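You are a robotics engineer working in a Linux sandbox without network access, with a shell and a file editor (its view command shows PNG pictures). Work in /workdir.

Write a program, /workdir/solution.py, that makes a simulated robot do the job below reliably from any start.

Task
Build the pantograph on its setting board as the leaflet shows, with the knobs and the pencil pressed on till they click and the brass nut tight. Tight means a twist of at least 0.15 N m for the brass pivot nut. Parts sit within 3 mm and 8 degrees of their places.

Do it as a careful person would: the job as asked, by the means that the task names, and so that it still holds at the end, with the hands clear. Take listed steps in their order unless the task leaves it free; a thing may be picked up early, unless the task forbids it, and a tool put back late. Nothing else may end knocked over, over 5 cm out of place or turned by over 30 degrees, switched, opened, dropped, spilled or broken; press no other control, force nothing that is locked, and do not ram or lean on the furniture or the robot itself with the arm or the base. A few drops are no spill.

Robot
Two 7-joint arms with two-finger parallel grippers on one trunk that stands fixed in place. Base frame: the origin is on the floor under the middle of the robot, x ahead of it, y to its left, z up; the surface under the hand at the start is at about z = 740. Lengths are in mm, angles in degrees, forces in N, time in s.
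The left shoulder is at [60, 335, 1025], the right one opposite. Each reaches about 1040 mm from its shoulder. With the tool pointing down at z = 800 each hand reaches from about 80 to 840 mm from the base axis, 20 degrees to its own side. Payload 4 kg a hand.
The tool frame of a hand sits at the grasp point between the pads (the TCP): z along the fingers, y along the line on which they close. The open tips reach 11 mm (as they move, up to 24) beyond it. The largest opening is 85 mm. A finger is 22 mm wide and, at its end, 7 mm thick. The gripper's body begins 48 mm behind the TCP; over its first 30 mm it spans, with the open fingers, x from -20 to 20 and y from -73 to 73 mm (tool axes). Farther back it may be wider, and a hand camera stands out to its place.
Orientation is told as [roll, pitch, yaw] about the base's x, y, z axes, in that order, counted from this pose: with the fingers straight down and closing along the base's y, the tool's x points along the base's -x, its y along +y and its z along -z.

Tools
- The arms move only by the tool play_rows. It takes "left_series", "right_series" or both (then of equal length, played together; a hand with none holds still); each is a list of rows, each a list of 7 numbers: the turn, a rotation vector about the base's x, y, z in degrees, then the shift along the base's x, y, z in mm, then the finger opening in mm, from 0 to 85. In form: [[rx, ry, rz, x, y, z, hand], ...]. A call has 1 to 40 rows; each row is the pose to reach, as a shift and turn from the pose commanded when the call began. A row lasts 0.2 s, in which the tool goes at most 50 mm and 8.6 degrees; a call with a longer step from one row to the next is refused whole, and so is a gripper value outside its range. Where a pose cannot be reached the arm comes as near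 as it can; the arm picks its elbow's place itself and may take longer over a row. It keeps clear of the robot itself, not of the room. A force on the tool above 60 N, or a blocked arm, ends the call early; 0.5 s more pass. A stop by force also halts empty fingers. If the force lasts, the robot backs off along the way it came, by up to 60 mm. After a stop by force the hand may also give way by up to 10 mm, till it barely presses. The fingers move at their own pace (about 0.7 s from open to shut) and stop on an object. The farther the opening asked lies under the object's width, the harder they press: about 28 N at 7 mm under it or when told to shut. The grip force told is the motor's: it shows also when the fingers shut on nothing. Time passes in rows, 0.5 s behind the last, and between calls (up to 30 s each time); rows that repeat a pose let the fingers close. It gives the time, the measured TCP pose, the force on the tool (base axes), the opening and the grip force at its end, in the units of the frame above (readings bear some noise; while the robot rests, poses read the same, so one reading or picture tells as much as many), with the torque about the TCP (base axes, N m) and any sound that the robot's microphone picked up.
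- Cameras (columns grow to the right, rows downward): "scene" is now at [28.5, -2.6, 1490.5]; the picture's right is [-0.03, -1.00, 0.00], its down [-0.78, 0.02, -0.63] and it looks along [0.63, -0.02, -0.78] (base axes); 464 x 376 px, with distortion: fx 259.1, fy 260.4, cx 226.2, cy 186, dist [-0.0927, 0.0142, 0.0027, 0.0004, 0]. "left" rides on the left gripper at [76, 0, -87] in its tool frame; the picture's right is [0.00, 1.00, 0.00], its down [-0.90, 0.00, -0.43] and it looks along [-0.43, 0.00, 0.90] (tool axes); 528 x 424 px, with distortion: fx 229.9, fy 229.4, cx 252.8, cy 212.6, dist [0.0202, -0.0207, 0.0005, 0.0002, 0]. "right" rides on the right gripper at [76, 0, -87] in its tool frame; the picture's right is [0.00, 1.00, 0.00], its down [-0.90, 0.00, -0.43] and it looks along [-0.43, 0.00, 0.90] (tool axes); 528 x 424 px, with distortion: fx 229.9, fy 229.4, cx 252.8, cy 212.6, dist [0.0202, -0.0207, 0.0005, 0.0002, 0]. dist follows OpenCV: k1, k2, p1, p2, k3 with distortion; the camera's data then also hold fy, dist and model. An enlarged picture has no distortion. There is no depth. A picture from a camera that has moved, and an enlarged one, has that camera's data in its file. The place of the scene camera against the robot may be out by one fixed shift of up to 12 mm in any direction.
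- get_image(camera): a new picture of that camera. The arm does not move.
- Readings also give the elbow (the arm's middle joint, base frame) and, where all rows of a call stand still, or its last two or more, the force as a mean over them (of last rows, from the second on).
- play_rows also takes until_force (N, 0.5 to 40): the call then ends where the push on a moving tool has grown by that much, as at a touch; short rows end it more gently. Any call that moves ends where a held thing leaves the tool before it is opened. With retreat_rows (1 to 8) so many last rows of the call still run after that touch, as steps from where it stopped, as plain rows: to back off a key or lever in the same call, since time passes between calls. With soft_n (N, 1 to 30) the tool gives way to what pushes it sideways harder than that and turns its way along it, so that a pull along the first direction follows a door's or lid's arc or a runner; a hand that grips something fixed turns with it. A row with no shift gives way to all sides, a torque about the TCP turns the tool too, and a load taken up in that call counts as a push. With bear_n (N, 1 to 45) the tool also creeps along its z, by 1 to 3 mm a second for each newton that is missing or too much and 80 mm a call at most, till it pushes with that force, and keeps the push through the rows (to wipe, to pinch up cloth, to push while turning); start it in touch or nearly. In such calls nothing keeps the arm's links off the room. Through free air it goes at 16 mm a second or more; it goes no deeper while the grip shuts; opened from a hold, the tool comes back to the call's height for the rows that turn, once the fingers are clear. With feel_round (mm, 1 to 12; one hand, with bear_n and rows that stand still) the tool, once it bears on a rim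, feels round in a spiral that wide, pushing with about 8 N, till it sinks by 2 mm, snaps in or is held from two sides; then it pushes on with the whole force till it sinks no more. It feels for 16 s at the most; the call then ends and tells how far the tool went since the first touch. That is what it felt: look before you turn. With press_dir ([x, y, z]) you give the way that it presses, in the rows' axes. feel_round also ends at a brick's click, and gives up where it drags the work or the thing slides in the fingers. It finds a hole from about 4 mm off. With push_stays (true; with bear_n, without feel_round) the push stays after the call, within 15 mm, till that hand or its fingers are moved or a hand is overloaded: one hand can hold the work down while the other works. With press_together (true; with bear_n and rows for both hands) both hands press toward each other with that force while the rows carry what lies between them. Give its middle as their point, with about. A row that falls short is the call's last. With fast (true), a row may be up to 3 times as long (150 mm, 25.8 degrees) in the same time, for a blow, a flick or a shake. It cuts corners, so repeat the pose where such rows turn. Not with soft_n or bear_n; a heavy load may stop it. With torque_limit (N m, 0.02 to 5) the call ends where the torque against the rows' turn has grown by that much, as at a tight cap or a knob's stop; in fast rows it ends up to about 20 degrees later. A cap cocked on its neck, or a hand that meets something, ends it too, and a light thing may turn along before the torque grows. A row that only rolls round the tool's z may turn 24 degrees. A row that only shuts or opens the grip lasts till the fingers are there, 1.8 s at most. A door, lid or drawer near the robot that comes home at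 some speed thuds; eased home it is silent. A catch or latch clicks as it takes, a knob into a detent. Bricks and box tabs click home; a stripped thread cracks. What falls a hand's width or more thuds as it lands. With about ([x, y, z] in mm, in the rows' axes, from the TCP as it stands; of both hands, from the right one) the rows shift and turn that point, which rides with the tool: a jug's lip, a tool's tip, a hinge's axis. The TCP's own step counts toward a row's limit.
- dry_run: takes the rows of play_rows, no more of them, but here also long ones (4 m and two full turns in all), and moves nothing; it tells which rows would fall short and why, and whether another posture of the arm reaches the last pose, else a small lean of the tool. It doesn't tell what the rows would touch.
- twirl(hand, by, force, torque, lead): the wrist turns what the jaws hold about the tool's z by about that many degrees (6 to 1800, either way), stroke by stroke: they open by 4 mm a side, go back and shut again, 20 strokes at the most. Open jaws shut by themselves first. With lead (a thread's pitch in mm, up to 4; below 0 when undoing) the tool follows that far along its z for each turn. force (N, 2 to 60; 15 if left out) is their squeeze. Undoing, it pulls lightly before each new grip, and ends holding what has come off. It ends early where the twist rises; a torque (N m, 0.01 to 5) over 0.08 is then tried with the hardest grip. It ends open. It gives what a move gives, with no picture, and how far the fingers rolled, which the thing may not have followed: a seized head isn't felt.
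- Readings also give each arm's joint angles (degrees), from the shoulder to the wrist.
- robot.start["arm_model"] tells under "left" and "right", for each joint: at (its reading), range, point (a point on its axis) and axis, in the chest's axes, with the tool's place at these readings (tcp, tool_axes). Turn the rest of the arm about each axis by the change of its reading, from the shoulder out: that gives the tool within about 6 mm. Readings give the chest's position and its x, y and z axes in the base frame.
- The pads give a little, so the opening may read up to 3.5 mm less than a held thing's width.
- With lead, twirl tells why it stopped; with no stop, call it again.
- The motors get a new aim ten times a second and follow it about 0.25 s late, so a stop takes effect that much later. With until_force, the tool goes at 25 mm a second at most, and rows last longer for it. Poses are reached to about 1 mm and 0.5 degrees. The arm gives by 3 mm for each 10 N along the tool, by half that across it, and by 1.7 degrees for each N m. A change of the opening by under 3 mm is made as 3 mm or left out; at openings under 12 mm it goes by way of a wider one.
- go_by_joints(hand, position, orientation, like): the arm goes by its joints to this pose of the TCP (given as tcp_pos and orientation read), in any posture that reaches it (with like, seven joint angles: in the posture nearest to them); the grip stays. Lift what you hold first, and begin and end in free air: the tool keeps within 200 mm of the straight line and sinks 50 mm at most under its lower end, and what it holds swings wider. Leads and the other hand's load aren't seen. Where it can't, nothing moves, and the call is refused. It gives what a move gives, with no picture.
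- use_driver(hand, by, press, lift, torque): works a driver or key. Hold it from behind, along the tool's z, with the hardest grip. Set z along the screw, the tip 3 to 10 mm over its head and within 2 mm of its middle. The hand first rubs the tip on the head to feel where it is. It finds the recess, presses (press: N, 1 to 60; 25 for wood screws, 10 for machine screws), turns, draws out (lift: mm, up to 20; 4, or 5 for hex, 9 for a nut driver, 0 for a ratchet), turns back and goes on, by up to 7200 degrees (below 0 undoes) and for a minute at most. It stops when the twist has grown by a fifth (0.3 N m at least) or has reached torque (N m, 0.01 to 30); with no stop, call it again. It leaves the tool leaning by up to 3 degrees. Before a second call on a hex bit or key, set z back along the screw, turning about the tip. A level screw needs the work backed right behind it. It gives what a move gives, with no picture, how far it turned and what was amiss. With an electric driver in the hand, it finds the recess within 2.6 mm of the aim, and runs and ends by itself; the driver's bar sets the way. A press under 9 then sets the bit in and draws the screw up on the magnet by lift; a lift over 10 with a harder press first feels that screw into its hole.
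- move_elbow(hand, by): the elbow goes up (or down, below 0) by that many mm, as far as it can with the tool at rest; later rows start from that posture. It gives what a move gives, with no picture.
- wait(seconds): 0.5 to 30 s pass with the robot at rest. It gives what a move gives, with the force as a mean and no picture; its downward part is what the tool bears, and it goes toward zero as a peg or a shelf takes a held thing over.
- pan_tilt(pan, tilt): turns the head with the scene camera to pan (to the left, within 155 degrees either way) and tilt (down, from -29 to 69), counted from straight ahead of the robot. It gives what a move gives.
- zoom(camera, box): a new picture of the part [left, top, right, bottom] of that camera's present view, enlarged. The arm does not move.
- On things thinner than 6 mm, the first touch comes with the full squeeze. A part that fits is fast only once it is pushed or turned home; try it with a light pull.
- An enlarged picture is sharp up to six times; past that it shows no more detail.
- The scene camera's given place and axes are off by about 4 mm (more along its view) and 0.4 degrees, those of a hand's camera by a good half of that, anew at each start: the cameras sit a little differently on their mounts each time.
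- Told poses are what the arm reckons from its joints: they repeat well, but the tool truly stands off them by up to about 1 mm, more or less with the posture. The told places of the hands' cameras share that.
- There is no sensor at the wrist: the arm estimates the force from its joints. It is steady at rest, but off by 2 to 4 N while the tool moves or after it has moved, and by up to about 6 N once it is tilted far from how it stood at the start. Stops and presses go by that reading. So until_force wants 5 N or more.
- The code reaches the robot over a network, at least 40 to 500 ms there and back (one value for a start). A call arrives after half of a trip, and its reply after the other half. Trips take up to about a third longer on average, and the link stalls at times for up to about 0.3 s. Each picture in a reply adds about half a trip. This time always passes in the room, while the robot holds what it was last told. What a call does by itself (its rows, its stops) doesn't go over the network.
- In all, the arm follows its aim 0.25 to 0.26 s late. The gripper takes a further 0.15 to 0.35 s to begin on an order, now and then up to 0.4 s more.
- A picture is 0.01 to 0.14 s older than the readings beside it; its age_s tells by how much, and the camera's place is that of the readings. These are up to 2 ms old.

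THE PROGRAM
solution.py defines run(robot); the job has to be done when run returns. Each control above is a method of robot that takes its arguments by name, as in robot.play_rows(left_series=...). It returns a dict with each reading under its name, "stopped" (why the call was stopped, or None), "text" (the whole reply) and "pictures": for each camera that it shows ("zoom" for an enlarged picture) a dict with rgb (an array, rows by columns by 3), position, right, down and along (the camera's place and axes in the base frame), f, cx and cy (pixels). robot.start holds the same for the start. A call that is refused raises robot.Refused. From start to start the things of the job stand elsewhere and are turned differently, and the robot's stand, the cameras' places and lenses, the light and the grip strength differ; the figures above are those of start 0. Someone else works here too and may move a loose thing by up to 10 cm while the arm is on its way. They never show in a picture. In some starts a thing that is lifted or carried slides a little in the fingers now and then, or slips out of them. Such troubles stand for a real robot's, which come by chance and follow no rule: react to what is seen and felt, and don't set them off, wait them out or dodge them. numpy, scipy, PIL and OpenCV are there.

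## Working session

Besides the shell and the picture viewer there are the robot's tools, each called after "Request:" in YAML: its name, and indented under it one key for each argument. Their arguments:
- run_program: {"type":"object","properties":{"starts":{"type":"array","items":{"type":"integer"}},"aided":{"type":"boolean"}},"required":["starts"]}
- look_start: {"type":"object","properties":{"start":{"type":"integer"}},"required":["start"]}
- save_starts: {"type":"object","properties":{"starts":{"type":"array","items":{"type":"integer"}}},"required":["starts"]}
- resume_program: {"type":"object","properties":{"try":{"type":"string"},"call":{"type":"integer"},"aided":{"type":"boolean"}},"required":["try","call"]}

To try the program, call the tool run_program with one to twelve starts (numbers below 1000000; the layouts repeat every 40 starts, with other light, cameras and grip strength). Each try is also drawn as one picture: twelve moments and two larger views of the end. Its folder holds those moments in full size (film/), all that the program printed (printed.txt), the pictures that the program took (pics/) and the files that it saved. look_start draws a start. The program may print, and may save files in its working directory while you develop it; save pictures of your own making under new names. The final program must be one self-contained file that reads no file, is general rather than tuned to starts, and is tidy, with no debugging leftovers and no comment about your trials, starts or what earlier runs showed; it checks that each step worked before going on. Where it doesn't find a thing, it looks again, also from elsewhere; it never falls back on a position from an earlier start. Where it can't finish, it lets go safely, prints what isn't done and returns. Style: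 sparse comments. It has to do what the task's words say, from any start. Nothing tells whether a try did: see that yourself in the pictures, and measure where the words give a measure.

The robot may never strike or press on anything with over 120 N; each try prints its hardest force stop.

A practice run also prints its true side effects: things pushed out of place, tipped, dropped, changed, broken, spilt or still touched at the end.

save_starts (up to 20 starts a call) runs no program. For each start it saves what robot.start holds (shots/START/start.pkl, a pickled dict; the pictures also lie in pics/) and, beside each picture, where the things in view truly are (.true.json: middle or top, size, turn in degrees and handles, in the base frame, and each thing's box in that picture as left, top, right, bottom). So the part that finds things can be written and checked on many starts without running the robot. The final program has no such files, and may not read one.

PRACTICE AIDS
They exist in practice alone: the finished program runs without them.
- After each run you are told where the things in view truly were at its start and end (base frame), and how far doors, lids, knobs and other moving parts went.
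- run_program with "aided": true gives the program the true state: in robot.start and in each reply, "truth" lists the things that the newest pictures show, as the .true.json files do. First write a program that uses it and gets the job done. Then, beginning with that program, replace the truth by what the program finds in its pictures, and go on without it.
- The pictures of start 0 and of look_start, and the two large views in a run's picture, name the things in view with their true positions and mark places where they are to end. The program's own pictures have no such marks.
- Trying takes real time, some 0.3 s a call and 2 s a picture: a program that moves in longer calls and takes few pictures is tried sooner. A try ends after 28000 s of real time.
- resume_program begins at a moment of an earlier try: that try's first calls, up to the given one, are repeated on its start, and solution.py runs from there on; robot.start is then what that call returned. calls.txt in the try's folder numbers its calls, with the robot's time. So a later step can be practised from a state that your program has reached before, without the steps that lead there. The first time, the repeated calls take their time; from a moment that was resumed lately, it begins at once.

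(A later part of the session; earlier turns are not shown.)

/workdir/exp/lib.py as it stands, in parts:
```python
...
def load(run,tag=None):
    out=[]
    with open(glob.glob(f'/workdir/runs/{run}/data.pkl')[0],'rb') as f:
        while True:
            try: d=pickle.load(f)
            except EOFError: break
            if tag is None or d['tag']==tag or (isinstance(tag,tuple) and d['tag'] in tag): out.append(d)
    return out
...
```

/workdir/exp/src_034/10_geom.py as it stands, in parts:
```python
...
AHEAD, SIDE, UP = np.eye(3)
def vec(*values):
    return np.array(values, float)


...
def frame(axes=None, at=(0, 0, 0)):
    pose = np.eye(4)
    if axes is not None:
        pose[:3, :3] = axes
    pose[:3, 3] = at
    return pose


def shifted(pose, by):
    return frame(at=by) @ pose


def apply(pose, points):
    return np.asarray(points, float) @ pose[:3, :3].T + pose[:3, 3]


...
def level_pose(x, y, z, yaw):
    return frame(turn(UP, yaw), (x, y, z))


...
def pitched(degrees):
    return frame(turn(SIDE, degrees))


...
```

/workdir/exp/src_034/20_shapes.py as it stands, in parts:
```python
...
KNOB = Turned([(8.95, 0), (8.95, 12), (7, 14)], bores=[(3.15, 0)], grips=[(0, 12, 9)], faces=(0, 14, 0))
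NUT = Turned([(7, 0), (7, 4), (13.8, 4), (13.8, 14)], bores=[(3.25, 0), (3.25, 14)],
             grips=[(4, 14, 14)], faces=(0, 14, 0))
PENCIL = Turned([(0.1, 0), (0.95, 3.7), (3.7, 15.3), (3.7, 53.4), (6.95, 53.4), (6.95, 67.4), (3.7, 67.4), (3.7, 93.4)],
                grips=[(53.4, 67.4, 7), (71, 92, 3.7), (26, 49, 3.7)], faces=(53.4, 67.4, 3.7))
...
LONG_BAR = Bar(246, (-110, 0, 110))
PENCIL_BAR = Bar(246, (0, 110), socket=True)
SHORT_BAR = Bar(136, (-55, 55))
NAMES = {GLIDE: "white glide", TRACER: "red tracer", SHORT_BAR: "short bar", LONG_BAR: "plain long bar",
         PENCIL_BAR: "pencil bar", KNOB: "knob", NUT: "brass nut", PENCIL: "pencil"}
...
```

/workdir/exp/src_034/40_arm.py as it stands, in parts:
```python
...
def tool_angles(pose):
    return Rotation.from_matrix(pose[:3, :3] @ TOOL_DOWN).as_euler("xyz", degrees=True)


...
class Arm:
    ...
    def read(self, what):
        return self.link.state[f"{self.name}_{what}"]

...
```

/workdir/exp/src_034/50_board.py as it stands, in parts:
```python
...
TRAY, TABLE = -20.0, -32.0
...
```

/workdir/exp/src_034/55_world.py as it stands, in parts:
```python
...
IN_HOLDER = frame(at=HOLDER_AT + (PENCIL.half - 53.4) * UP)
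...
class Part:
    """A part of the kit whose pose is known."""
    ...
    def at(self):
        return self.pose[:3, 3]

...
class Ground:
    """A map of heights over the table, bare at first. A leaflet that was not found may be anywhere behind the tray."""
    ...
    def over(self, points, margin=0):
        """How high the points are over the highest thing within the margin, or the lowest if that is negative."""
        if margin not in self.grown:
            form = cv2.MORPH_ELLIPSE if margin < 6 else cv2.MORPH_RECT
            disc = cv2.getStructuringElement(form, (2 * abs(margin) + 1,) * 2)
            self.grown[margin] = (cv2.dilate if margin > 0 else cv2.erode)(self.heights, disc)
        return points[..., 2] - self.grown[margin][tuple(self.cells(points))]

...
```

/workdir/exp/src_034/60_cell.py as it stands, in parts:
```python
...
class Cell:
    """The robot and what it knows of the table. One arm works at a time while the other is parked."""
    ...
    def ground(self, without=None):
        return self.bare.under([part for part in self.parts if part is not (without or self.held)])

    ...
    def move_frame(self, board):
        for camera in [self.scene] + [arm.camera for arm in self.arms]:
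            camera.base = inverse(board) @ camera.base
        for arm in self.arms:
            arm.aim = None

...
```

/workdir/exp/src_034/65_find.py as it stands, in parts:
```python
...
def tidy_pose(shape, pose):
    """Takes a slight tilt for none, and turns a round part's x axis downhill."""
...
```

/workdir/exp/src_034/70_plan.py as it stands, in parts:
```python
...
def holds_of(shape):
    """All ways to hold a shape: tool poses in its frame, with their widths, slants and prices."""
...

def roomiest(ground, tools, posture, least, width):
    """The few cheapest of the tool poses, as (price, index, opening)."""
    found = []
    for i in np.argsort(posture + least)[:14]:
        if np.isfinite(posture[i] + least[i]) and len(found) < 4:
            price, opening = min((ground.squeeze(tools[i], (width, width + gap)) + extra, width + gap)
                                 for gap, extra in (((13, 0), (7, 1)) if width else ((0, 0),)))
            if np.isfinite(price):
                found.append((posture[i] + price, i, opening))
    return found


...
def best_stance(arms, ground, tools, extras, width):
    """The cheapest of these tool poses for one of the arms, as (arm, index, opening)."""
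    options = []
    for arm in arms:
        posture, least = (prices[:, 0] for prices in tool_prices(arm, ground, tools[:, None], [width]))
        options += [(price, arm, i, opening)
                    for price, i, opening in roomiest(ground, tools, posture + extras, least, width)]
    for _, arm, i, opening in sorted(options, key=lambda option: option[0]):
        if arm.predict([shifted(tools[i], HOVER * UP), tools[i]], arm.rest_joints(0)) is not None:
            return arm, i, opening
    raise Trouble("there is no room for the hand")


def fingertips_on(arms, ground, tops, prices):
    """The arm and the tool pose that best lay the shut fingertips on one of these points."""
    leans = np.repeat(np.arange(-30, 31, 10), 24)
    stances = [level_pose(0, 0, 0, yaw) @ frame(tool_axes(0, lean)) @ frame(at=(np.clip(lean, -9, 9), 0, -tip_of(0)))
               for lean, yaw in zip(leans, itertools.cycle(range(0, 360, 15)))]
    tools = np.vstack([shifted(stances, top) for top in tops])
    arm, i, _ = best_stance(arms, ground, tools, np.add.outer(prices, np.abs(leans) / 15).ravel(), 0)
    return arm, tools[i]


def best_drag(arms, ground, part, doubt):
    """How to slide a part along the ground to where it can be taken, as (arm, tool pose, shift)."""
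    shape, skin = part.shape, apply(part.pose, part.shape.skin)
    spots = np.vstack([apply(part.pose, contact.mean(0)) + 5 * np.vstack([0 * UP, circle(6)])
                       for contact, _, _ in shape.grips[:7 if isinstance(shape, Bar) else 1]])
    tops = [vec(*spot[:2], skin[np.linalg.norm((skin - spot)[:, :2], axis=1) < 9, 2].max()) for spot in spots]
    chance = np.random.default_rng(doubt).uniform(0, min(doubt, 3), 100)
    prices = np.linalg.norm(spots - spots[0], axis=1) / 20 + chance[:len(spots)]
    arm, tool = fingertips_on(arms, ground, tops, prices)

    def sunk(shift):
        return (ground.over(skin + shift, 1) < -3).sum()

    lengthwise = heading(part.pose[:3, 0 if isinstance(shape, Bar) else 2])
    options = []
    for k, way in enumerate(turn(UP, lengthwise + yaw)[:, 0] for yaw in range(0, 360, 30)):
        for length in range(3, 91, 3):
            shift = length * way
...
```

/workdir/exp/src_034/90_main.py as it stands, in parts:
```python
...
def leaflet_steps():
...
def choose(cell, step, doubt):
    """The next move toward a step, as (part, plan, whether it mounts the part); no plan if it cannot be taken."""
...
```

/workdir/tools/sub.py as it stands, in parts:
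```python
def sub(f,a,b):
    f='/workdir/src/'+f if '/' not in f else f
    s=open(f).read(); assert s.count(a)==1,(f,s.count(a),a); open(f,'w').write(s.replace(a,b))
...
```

View /workdir/view/mis_a.png

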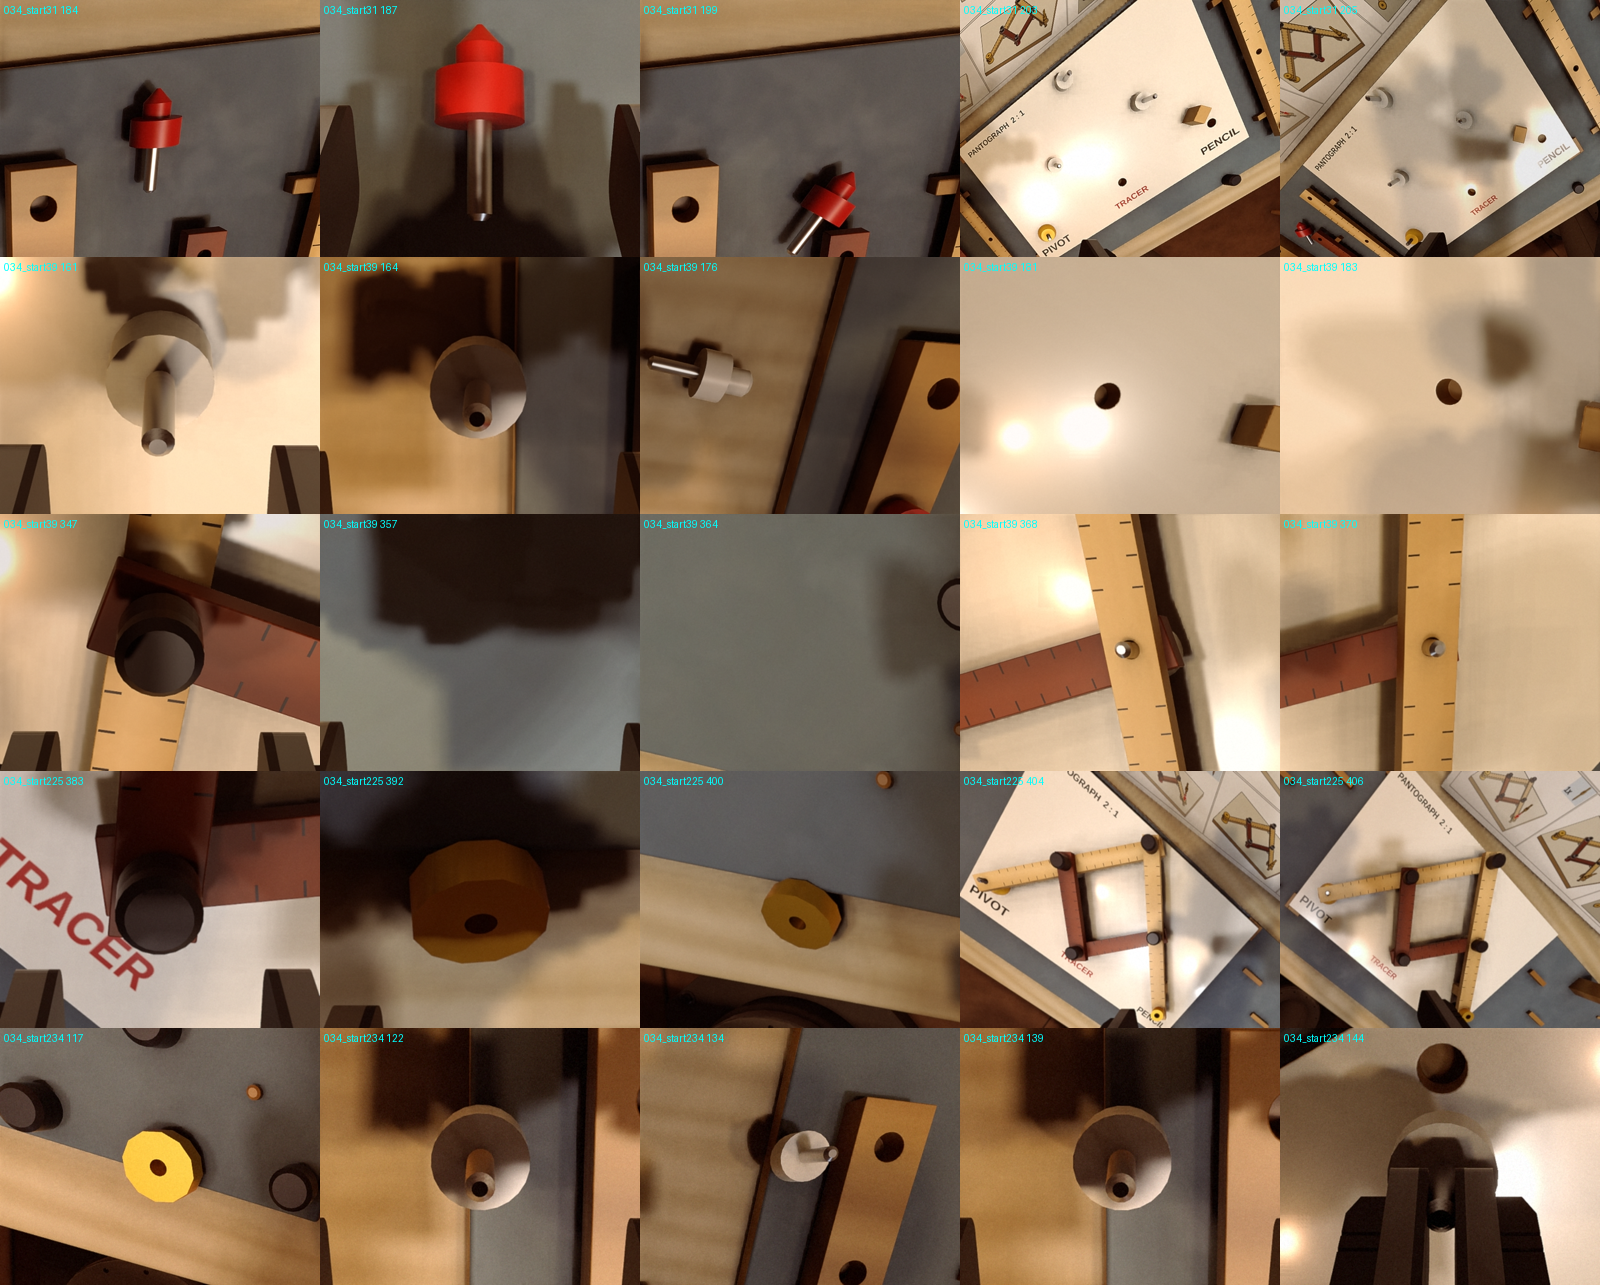

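View /workdir/view/mis_b.png

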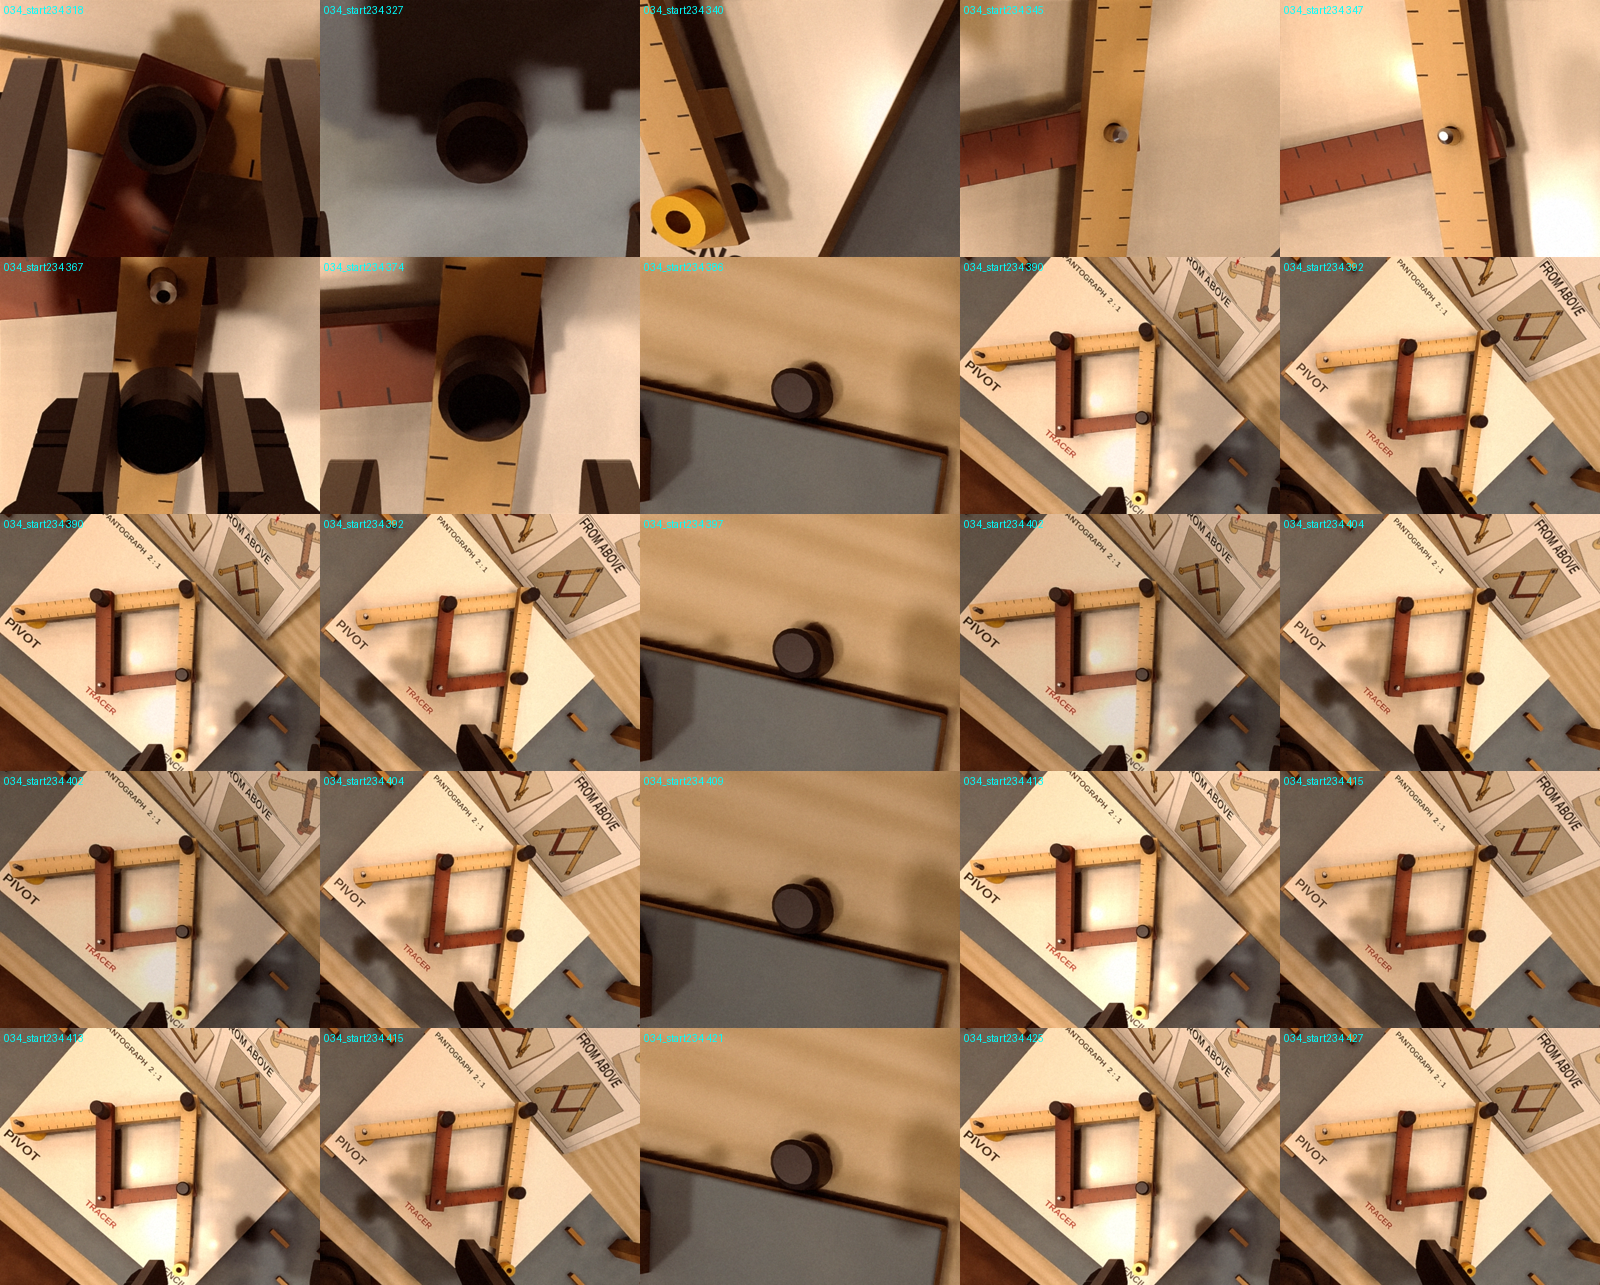

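```bash
cd /workdir && cat src/20_shapes.py | sed -n 60,137p; cat > exp/t34.py <<'EOF'
exec(open('/workdir/exp/lib.py').read())
exec(open('/workdir/src/90_main.py').read())
import glob
class R:
    class Refused(Exception): pass
R.start = pickle.load(open(sorted(glob.glob('/workdir/shots/*/start.pkl'))[0],'rb'))
cell = Cell(R)
cell.move_frame(frame(at=vec(645,90,772)))
cell.bare = Ground(level_pose(195,0,TABLE,0))
steps = leaflet_steps()
for s in steps[:11]:
    p = Part(s.shape, s.pose); p.step, p.fast = s, True; cell.parts.append(p)
cell.parts.append(Part(PENCIL, IN_HOLDER))
for x in (139, 140, 141, 142, 143):
  for z in (-25, -24, -26):
    knob = Part(KNOB, level_pose(x,-363,z,0))
    cell.parts.append(knob)
    t=time.time(); part, plan, mounts = choose(cell, steps[11], 0)
    msg = ''
    if plan is None:
        try:
            a, tool, sh = best_drag(cell.arms, cell.ground(part), part, 0); msg = (a.name, tool_angles(tool).round(), sh.round())
        except Trouble as w: msg = str(w)
    print(x, z, mounts, plan and (plan.arm.name, round(plan.price,1), tool_angles(plan.pick).round()), msg, round(time.time()-t,1))
    cell.parts.remove(knob)
EOF
python3 exp/t34.py
```

```text
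                      for x in (0, -18, 18, -32, 32, -50, 50, -70, 70, -90, 90, -110, 110) if abs(x) < length / 2 - 9]
        edges = [ring((x, 0, z), 3.5, 0.7) for x in holes for z in (-4, 4)]
        for z, side in itertools.product((-4, 4), (-1, 1)):
            for first, along, count in ((vec(0, 10 * side, z), 0, length // 4), (vec(side * length / 2, 0, z), 1, 14)):
                way = np.eye(3)[along]
                points = first + np.linspace(-0.95, 0.95, count)[:, None] * way * self.extent
                edges.append((points, np.tile(way, (count, 1))))
        self.skin = box_points(-self.extent, self.extent, 2.0)
        if socket:
            edges += [ring(SOCKET_AT + z * UP, radius) for radius, z in ((3.9, 0), (9, 0), (9, -12))]
            self.skin = np.vstack([self.skin, ring(SOCKET_AT, 9)[0], ring(SOCKET_AT, 6)[0]])
        self.points, self.tangents = map(np.vstack, zip(*edges))

    def contains(self, points, margin=0.0):
        inside = (np.abs(points) < self.extent + margin).all(-1)
        if self.socket:
            off = points - SOCKET_AT
            radius = np.hypot(off[..., 0], off[..., 1])
            inside = (inside | (radius < 9 + margin) & (np.abs(off[..., 2] + 6) < 6 + margin)) & (radius > 3.8)
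        return inside

    def outline(self, eye):
        return self.points, self.tangents


class Sheet:
    """A rectangle that leans back along x, with its origin at the middle of its foot."""

    def __init__(self, width, height, lean):
        self.width, self.rise = width, 1 / np.tan(np.radians(lean))
        across, up = width * SIDE, height * turn(SIDE, lean)[:, 2]
        t = np.linspace(0.02, 0.98, 40)[:, None]
        self.points = np.vstack([t * across, t * across + up, t * up, t * up + across]) - across / 2
        self.tangents = np.repeat(unit(np.array([across, across, up, up])), len(t), 0)

    def contains(self, points, margin=0.0):
        return np.zeros(points.shape[:-1], bool)

    def outline(self, eye):
        return self.points, self.tangents


def box_points(low, high, spacing):
    """Points on the faces of a box."""
    ranges = [np.linspace(a, b, int(np.ceil((b - a) / spacing)) + 1) for a, b in zip(low, high)]
    points = np.stack(np.meshgrid(*ranges), -1).reshape(-1, 3)
    return points[((points == low) | (points == high)).any(1)]


def visible_edges(shape, pose, eye):
    local = apply(inverse(pose), eye)
    points, tangents = shape.outline(local)
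    along = points[:, None] + unit(local - points)[:, None] * SIGHT_STEPS[:, None]
    free = ~shape.contains(along, -0.05).any(1)
    return apply(pose, points[free]), tangents[free] @ pose[:3, :3].T


SIGHT_STEPS = np.geomspace(0.4, 45, 14)
SOCKET_AT = vec(-110, 0, 16)
STEM = [(6, 13), (11, 13), (11, 25), (3, 25), (3, 47), (1.5, 48.5)]
STEM_GRIPS = [(13, 25, 11), (28, 46.5, 3)]
GLIDE = Turned([(4, 0), (6, 2)] + STEM, grips=STEM_GRIPS, faces=(13, 25, 6))
TRACER = Turned([(0.8, 0), (6, 6)] + STEM, grips=STEM_GRIPS, faces=(13, 25, 6))
KNOB = Turned([(8.95, 0), (8.95, 12), (7, 14)], bores=[(3.15, 0)], grips=[(0, 12, 9)], faces=(0, 14, 0))
NUT = Turned([(7, 0), (7, 4), (13.8, 4), (13.8, 14)], bores=[(3.25, 0), (3.25, 14)],
             grips=[(4, 14, 14)], faces=(0, 14, 0))
PENCIL = Turned([(0.1, 0), (0.95, 3.7), (3.7, 15.3), (3.7, 53.4), (6.95, 53.4), (6.95, 67.4), (3.7, 67.4), (3.7, 93.4)],
                grips=[(53.4, 67.4, 7), (71, 92, 3.7), (26, 49, 3.7)], faces=(53.4, 67.4, 3.7))
SOCKET = Turned([(9, 0), (9, 12)], bores=[(3.9, 12)])
POST = Turned([(16, 0), (11, 12), (3, 12), (3, 26.5), (1.8, 28)])
LEAFLET = Sheet(424, 302, 30)
BOARD = Sheet(350, 240, 90)
LONG_BAR = Bar(246, (-110, 0, 110))
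PENCIL_BAR = Bar(246, (0, 110), socket=True)
SHORT_BAR = Bar(136, (-55, 55))
NAMES = {GLIDE: "white glide", TRACER: "red tracer", SHORT_BAR: "short bar", LONG_BAR: "plain long bar",
         PENCIL_BAR: "pencil bar", KNOB: "knob", NUT: "brass nut", PENCIL: "pencil"}
KIT = dict.fromkeys(NAMES, 1) | {GLIDE: 3, SHORT_BAR: 2, KNOB: 4}
139 -25 False None there is no room for the hand 2.0
139 -24 False None there is no room for the hand 1.4
139 -26 False None there is no room for the hand 1.3
140 -25 False None there is no room for the hand 1.4
140 -24 False None there is no room for the hand 1.4
140 -26 False None there is no room for the hand 1.5
141 -25 False None there is no room for the hand 1.3
141 -24 False None there is no room for the hand 1.4
141 -26 False None there is no room for the hand 1.4
142 -25 False None there is no room for the hand 1.3
142 -24 False None there is no room for the hand 1.4
142 -26 False None there is no room for the hand 1.4
143 -25 False None there is no room for the hand 1.4
143 -24 False None there is no room for the hand 1.5
143 -26 False None there is no room for the hand 1.5
```

```bash
cd /workdir && cat > exp/t34b.py <<'EOF'
exec(open('/workdir/exp/t34.py').read().split("for x in (139")[0])
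import builtins
src = open('/workdir/src/70_plan.py').read()
def trial(tag):
    for x, y in ((141,-363),(141,-330),(141,-300),(150,-340),(141,-400)):
        knob = Part(KNOB, level_pose(x,y,-25,0))
        cell.parts.append(knob)
        t=time.time(); part, plan, mounts = choose(cell, steps[11], 0)
        msg = ''
        if plan is None:
            try:
                a, tool, sh = best_drag(cell.arms, cell.ground(part), part, 0); msg = (a.name, tool_angles(tool).round(), sh.round())
            except Trouble as w: msg = str(w)
        print(tag, x, y, mounts, plan and (plan.arm.name, round(plan.price,1), tool_angles(plan.pick).round()), msg, round(time.time()-t,1))
        cell.parts.remove(knob)
trial('now')
exec(src.replace('[:14]', '')); trial('all tools')
exec(src.replace('[:14]', '').replace('[:400]', '')); trial('all tools, holds')
print(len(KNOB.spins), len(holds_of(KNOB)[0]))
EOF
python3 exp/t34b.py; sed -n 1,58p src/20_shapes.py
```

```text
now 141 -363 False None there is no room for the hand 1.9
now 141 -330 False ('right', np.float64(15.0), array([  0., -60., -60.]))  3.2
now 141 -300 False ('right', np.float64(15.0), array([  0., -60., -60.]))  1.8
now 150 -340 False None there is no room for the hand 1.5
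now 141 -400 True ('right', np.float64(7.8), array([  0.,  15., 180.]))  0.1
  drags [(8, [6.0, -10.0]), (9, [12.0, -21.0]), (9, [-0.0, -48.0]), (9, [21.0, -12.0]), (10, [24.0, 0.0])]
all tools 141 -363 False None ('right', array([  0.,  10., 180.]), array([  6., -10.,   0.])) 3.6
all tools 141 -330 False ('right', np.float64(15.0), array([  0., -60., -60.]))  3.4
all tools 141 -300 False ('right', np.float64(15.0), array([  0., -60., -60.]))  1.8
  drags [(10, [-0.0, -48.0]), (10, [12.0, -21.0]), (11, [42.0, -24.0]), (11, [24.0, -42.0]), (11, [21.0, -12.0])]
all tools 150 -340 False None ('right', array([   0.,   30., -120.]), array([ -0., -48.,   0.])) 3.3
all tools 141 -400 True ('right', np.float64(7.8), array([  0.,  15., 180.]))  0.1
  drags [(8, [6.0, -10.0]), (9, [12.0, -21.0]), (9, [-0.0, -48.0]), (9, [21.0, -12.0]), (10, [24.0, 0.0])]
all tools, holds 141 -363 False None ('right', array([  0.,  10., 180.]), array([  6., -10.,   0.])) 3.8
all tools, holds 141 -330 False ('right', np.float64(15.0), array([  0., -60., -60.]))  3.4
all tools, holds 141 -300 False ('right', np.float64(15.0), array([  0., -60., -60.]))  1.8
  drags [(10, [-0.0, -48.0]), (10, [12.0, -21.0]), (11, [42.0, -24.0]), (11, [24.0, -42.0]), (11, [21.0, -12.0])]
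all tools, holds 150 -340 False None ('right', array([   0.,   30., -120.]), array([ -0., -48.,   0.])) 3.1
all tools, holds 141 -400 True ('right', np.float64(7.8), array([  0.,  15., 180.]))  0.1
24 976


class Turned:
    """A solid of revolution about z, with its origin at the middle of its height.

    Grips are (bottom, top, radius) of the walls to take it by. Faces are (bottom, top, radius) of the two level
    faces to take it by when it lies, with the radius down to which both are clear.
    """

    def __init__(self, profile, bores=(), grips=(), faces=None):
        r, z = np.array(profile, float).T
        self.half = z[-1] / 2
        self.r, self.z = r, z - self.half
        self.steps = self.z + 1e-4 * np.arange(len(z))
        self.faces = faces
        self.reach = np.hypot(self.r, self.z).max()
        self.bores = [(radius, height - self.half) for radius, height in bores]
        self.spins = np.array([level_pose(0, 0, 0, yaw) for yaw in range(0, 360, 15)])
        self.slants, self.offsets = range(0, 181, 15), (0, -4, 4, -8, 8)
        self.grips = [((np.arange(low, high, 0.5) + 0.25 - self.half)[:, None] * UP, radius, 0.0)
                      for low, high, radius in grips]
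        circles = [c for c in zip(self.r, self.z) if c[0] > 1] + self.bores
        rings = [ring((0, 0, height), radius) for radius, height in circles]
        self.ring_points, self.ring_tangents = map(np.vstack, zip(*rings))
        flanks = []
        for r0, z0, r1, z1 in zip(self.r, self.z, self.r[1:], self.z[1:]):
            count = int(np.ceil((z1 - z0) / 1.2))
            for t in (np.arange(count) + 0.5) / max(count, 1):
                flanks.append((r0 + t * (r1 - r0), z0 + t * (z1 - z0), (r1 - r0) / (z1 - z0)))
        self.flanks = np.array(flanks).T
        self.skin = np.vstack([ring((0, 0, h), radius, 2.0)[0] for radius, h, _ in flanks] + [self.ring_points])

    def contains(self, points, margin=0.0):
        radius = np.interp(points[..., 2], self.steps, self.r, left=-9, right=-9)
        return np.hypot(points[..., 0], points[..., 1]) < radius + margin

    def outline(self, eye):
        """Points and tangents of all edges that may show from the eye."""
        r, z, slope = self.flanks
        cosine = (r + slope * (eye[2] - z)) / max(np.hypot(*eye[:2]), 1e-6)
        r, z, slope, cosine = (a[np.abs(cosine) < 1] for a in (r, z, slope, cosine))
        points, tangents = [self.ring_points], [self.ring_tangents]
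        for side in (-1, 1):
            t = np.arctan2(eye[1], eye[0]) + side * np.arccos(cosine)
            points.append(np.column_stack([r * np.cos(t), r * np.sin(t), z]))
            tangents.append(np.column_stack([slope * np.cos(t), slope * np.sin(t), 1 + 0 * t]))
        return np.vstack(points), np.vstack(tangents)


class Bar:
    """A flat bar along x, with its origin in the middle; the pencil's socket stands on its -x end."""

    def __init__(self, length, holes, socket=False):
        self.extent = vec(length / 2, 10, 4)
        self.half, self.reach, self.socket = 4.0, length / 2 + 1, socket
        self.spins = np.array([level_pose(0, 0, 0, yaw) for yaw in ((0,) if socket else (0, 180))])
        self.slants, self.offsets = range(-30, 31, 10), (0,)
        flank = np.array([(x, 0, z) for x in (-9, -3, 3, 9) for z in np.linspace(-3.4, 3.4, 6)])
```

```bash
cd /workdir && nproc && python3 - <<'EOF'
exec(open('tools/sub.py').read())
sub('src/70_plan.py', '''def roomiest(ground, tools, posture, least, width):
    """The few cheapest of the tool poses, as (price, index, opening)."""
    found = []
    for i in np.argsort(posture + least)[:14]:
        if np.isfinite(posture[i] + least[i]) and len(found) < 4:
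''', '''def roomiest(ground, tools, posture, least, width, tries=14, count=4):
    """The few cheapest of the tool poses, as (price, index, opening)."""
    found = []
    for i in np.argsort(posture + least)[:tries]:
        if np.isfinite(posture[i] + least[i]) and len(found) < count:
''')
sub('src/70_plan.py', "roomiest(ground, tools, posture + extras, least, width)]", "roomiest(ground, tools, posture + extras, least, width, len(tools), 12)]")
EOF
cat > exp/cover.py <<'EOF'
import os; os.environ['OMP_NUM_THREADS']='1'; os.environ['OPENBLAS_NUM_THREADS']='1'
exec(open('/workdir/exp/lib.py').read())
exec(open('/workdir/src/90_main.py').read())
import glob, multiprocessing, collections
cv2.setNumThreads(1)
def note(*a): pass
class R:
    class Refused(Exception): pass
R.start = pickle.load(open(sorted(glob.glob('/workdir/shots/*/start.pkl'))[0],'rb'))
steps = leaflet_steps()
BARE = Ground(level_pose(195,0,TABLE,0))
def one(seed):
    rng = np.random.default_rng(seed)
    cell = Cell(R)
    bx, by = rng.choice([595,645]), rng.choice([-110,-60,-10,40,90])
    cell.move_frame(frame(at=vec(bx,by,772))); cell.bare = BARE
    k = int(rng.choice([0,1,2,3,8,9,10,11,12]))
    shape = steps[k].shape
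    for s in steps[:k]:
        p = Part(s.shape, s.pose); p.step, p.fast = s, True; cell.parts.append(p)
    cell.parts.append(Part(PENCIL, IN_HOLDER))
    if k < 4:
        for sh, y in ((LONG_BAR,225),(SHORT_BAR,290),(PENCIL_BAR,-225),(SHORT_BAR,-290)):
            cell.parts.append(Part(sh, level_pose(-25,y,-8,180)))
    g = cell.ground()
    while True:
        side = 1 if k < 4 else -1
        x, y = rng.uniform(-225,200), side*rng.uniform(0,500)
        tilt = 90 if k < 4 and rng.random()<0.5 else rng.choice([0,0,0,0,90,180]) if k >= 8 else 0
        pose = level_pose(x,y,0,rng.uniform(0,360)) @ pitched(tilt)
        skin = apply(pose, shape.skin)
        drop = g.over(skin, 1).min(); pose = shifted(pose, -drop*UP); skin = apply(pose, shape.skin)
        foot = skin[:,2].min()
        if min(abs(foot-TABLE), abs(foot-TRAY)) < 0.5 and g.over(vec(x,y,foot), -3) < 0.6 and not (x>150 and abs(y)<230): break
    part = Part(shape, pose); cell.parts.append(part)
    t=time.time(); trail=[]
    try:
        for move in range(5):
            p, plan, mounts = choose(cell, steps[k], 0)
            if mounts: trail.append(f'mount{plan.price:.0f}'); break
            if plan is None:
                a, tool, sh = best_drag(cell.arms, cell.ground(p), p, p.moves); p.pose = shifted(p.pose, sh); trail.append('drag')
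            else:
                p.pose = tidy_pose(p.shape, plan.target); 
                if p.shape in (KNOB,NUT) and p.tilt<35: p.pose = level_pose(*p.at[:2], p.at[2]-cell.ground(p).over(p.at)+p.shape.half, 0)
                elif p.shape in (KNOB,NUT) and 95<p.tilt<110: p.pose = p.pose @ pitched(90-p.tilt)
                trail.append('move' if p is part else 'other')
            p.moves += 1
        else: trail.append('ENDLESS')
    except Trouble as w: trail.append('FAIL '+str(w))
    return seed, NAMES[shape], bx, by, round(x), round(y), tilt, trail, round(time.time()-t,1)
if __name__ == '__main__':
    a, b = int(sys.argv[1]), int(sys.argv[2])
    with multiprocessing.Pool(int(sys.argv[3])) as pool:
        res = []
        for r in pool.imap_unordered(one, range(a,b)):
            res.append(r)
            if not r[7][-1].startswith('mount'): print(r, flush=True)
    print(collections.Counter(tuple(t[:4] for t in r[7]) for r in res).most_common(), max(r[8] for r in res))
EOF
timeout 550 python3 exp/cover.py 0 600 $(nproc)
```

```text
2
(13, 'knob', np.int64(645), np.int64(90), 177, -307, np.int64(90), ['FAIL there is no room for the hand'], 1.4)
[(('moun',), 403), (('move', 'moun'), 100), (('move', 'move', 'moun'), 88), (('drag', 'moun'), 2), (('FAIL',), 1), (('drag', 'move', 'moun'), 1), (('move', 'move', 'move', 'moun'), 1), (('drag', 'move', 'move', 'moun'), 1), (('othe', 'move', 'moun'), 1), (('othe', 'move', 'move', 'move', 'moun'), 1), (('drag', 'move', 'move', 'move', 'moun'), 1)] 8.0
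```

```bash
cd /workdir && sed -e 's/x, y = rng.uniform(-225,200), side\*rng.uniform(0,500)/x, y = rng.uniform(115,200), side*rng.uniform(0,420)/' -e 's/rng.choice(\[595,645\])/rng.choice([645])/' exp/cover.py > exp/cover2.py && timeout 280 python3 exp/cover2.py 1000 1120 2
python3 - <<'EOF'
s=open('/workdir/exp/cover2.py').read()
s=s.replace("def note(*a): pass","def note(*a): pass\nexec(open('/workdir/src/70_plan.py').read().replace('np.arange(-30, 31, 10), 24','np.arange(-50, 51, 10), 24'))")
open('/workdir/exp/cover3.py','w').write(s)
EOF
timeout 280 python3 exp/cover3.py 1000 1120 2
```

```text
(1034, 'brass nut', np.int64(645), np.int64(40), 159, -285, np.int64(0), ['FAIL there is no room for the hand'], 1.3)
[(('moun',), 64), (('move', 'moun'), 27), (('move', 'move', 'moun'), 11), (('drag', 'move', 'moun'), 3), (('drag', 'moun'), 3), (('drag', 'move', 'move', 'moun'), 3), (('othe', 'drag', 'moun'), 3), (('drag', 'move', 'move', 'move', 'moun'), 1), (('othe', 'move', 'move', 'move', 'moun'), 1), (('FAIL',), 1), (('othe', 'drag', 'move', 'moun'), 1), (('othe', 'move', 'move', 'moun'), 1), (('move', 'move', 'move', 'moun'), 1)] 8.3
[(('moun',), 64), (('move', 'moun'), 27), (('move', 'move', 'moun'), 11), (('drag', 'move', 'moun'), 4), (('drag', 'moun'), 3), (('drag', 'move', 'move', 'moun'), 3), (('othe', 'drag', 'moun'), 3), (('drag', 'move', 'move', 'move', 'moun'), 1), (('othe', 'move', 'move', 'move', 'moun'), 1), (('othe', 'drag', 'move', 'moun'), 1), (('othe', 'move', 'move', 'moun'), 1), (('move', 'move', 'move', 'moun'), 1)] 9.0
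```

```bash
cd /workdir && python3 - <<'EOF'
exec(open('tools/sub.py').read())
sub('src/70_plan.py', "def fingertips_on(arms, ground, tops, prices):", "def fingertips_on(arms, ground, tops, prices, steepest=30):")
sub('src/70_plan.py', "np.arange(-30, 31, 10), 24)", "np.arange(-steepest, steepest + 1, 10), 24)")
sub('src/70_plan.py', "    arm, tool = fingertips_on(arms, ground, tops, prices)\n", "    arm, tool = fingertips_on(arms, ground, tops, prices, 50)\n")
EOF
python3 exp/cover.py 13 14 1; python3 exp/cover2.py 1034 1035 1; python3 exp/t34.py | head -6
tools/build.sh final; python3 tools/names.py | grep -v "unused local"; grep -n "DEV\|note(\|keep(\|truth\|_why\|_LOG\|_shove\|_sabotage\|open(" solution.py; diff exp/final_034.py solution.py; grep -n "#" solution.py
```

```text
[(('drag', 'move', 'moun'), 1)] 5.7
[(('drag', 'move', 'moun'), 1)] 5.3
  drags [(9, [12.0, -21.0]), (9, [6.0, -10.0]), (9, [21.0, -12.0]), (10, [24.0, 0.0]), (10, [24.0, -42.0])]
139 -25 False None ('right', array([  0.,  10., 180.]), array([ 12., -21.,   0.])) 3.6
  drags [(7, [6.0, -10.0]), (8, [12.0, -21.0]), (8, [21.0, -12.0]), (8, [24.0, 0.0]), (9, [24.0, -42.0])]
139 -24 False None ('right', array([  0.,  10., 180.]), array([  6., -10.,   0.])) 3.7
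  drags [(10, [12.0, -21.0]), (10, [21.0, -12.0]), (11, [24.0, 0.0]), (11, [6.0, -10.0]), (11, [24.0, -42.0])]
139 -26 False None ('right', array([  0.,  10., 180.]), array([ 12., -21.,   0.])) 3.4
2074 solution.py
undefined []
unused ['_']
unused methods []
long []
1431c1431
< def roomiest(ground, tools, posture, least, width):
---
> def roomiest(ground, tools, posture, least, width, tries=14, count=4):
1434,1435c1434,1435
<     for i in np.argsort(posture + least)[:14]:
<         if np.isfinite(posture[i] + least[i]) and len(found) < 4:
---
>     for i in np.argsort(posture + least)[:tries]:
>         if np.isfinite(posture[i] + least[i]) and len(found) < count:
1494c1494
<                     for price, i, opening in roomiest(ground, tools, posture + extras, least, width)]
---
>                     for price, i, opening in roomiest(ground, tools, posture + extras, least, width, len(tools), 12)]
1501c1501
< def fingertips_on(arms, ground, tops, prices):
---
> def fingertips_on(arms, ground, tops, prices, steepest=30):
1503c1503
<     leans = np.repeat(np.arange(-30, 31, 10), 24)
---
>     leans = np.repeat(np.arange(-steepest, steepest + 1, 10), 24)
1519c1519
<     arm, tool = fingertips_on(arms, ground, tops, prices)
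---
>     arm, tool = fingertips_on(arms, ground, tops, prices, 50)
637:        # Rows count from the commanded pose. Making up half of a small miss converges without hunting.
722:# The kit, in the frame of the setting board: origin at the middle of its top, x away from the robot.
1130:# Colour tests, as weights on the logarithms of red, green and blue against the tray's grey, and an offset.
1191:            # On the white board only its pin and its shading show.
1290:            # The thickest part is found most surely, so the finer search turns the shape about that.
1695:        # One finger is under the part, and would lift it.
1745:    # Feeling round would swing the pencil in the fingers, so its tip probes along the line of sight instead.
1769:        # What has begun to go on is not lifted again: it would take the work along.
1862:# A part begins to engage `travel` mm above its pose, and stops `rest` mm above it until it is made fast.
```

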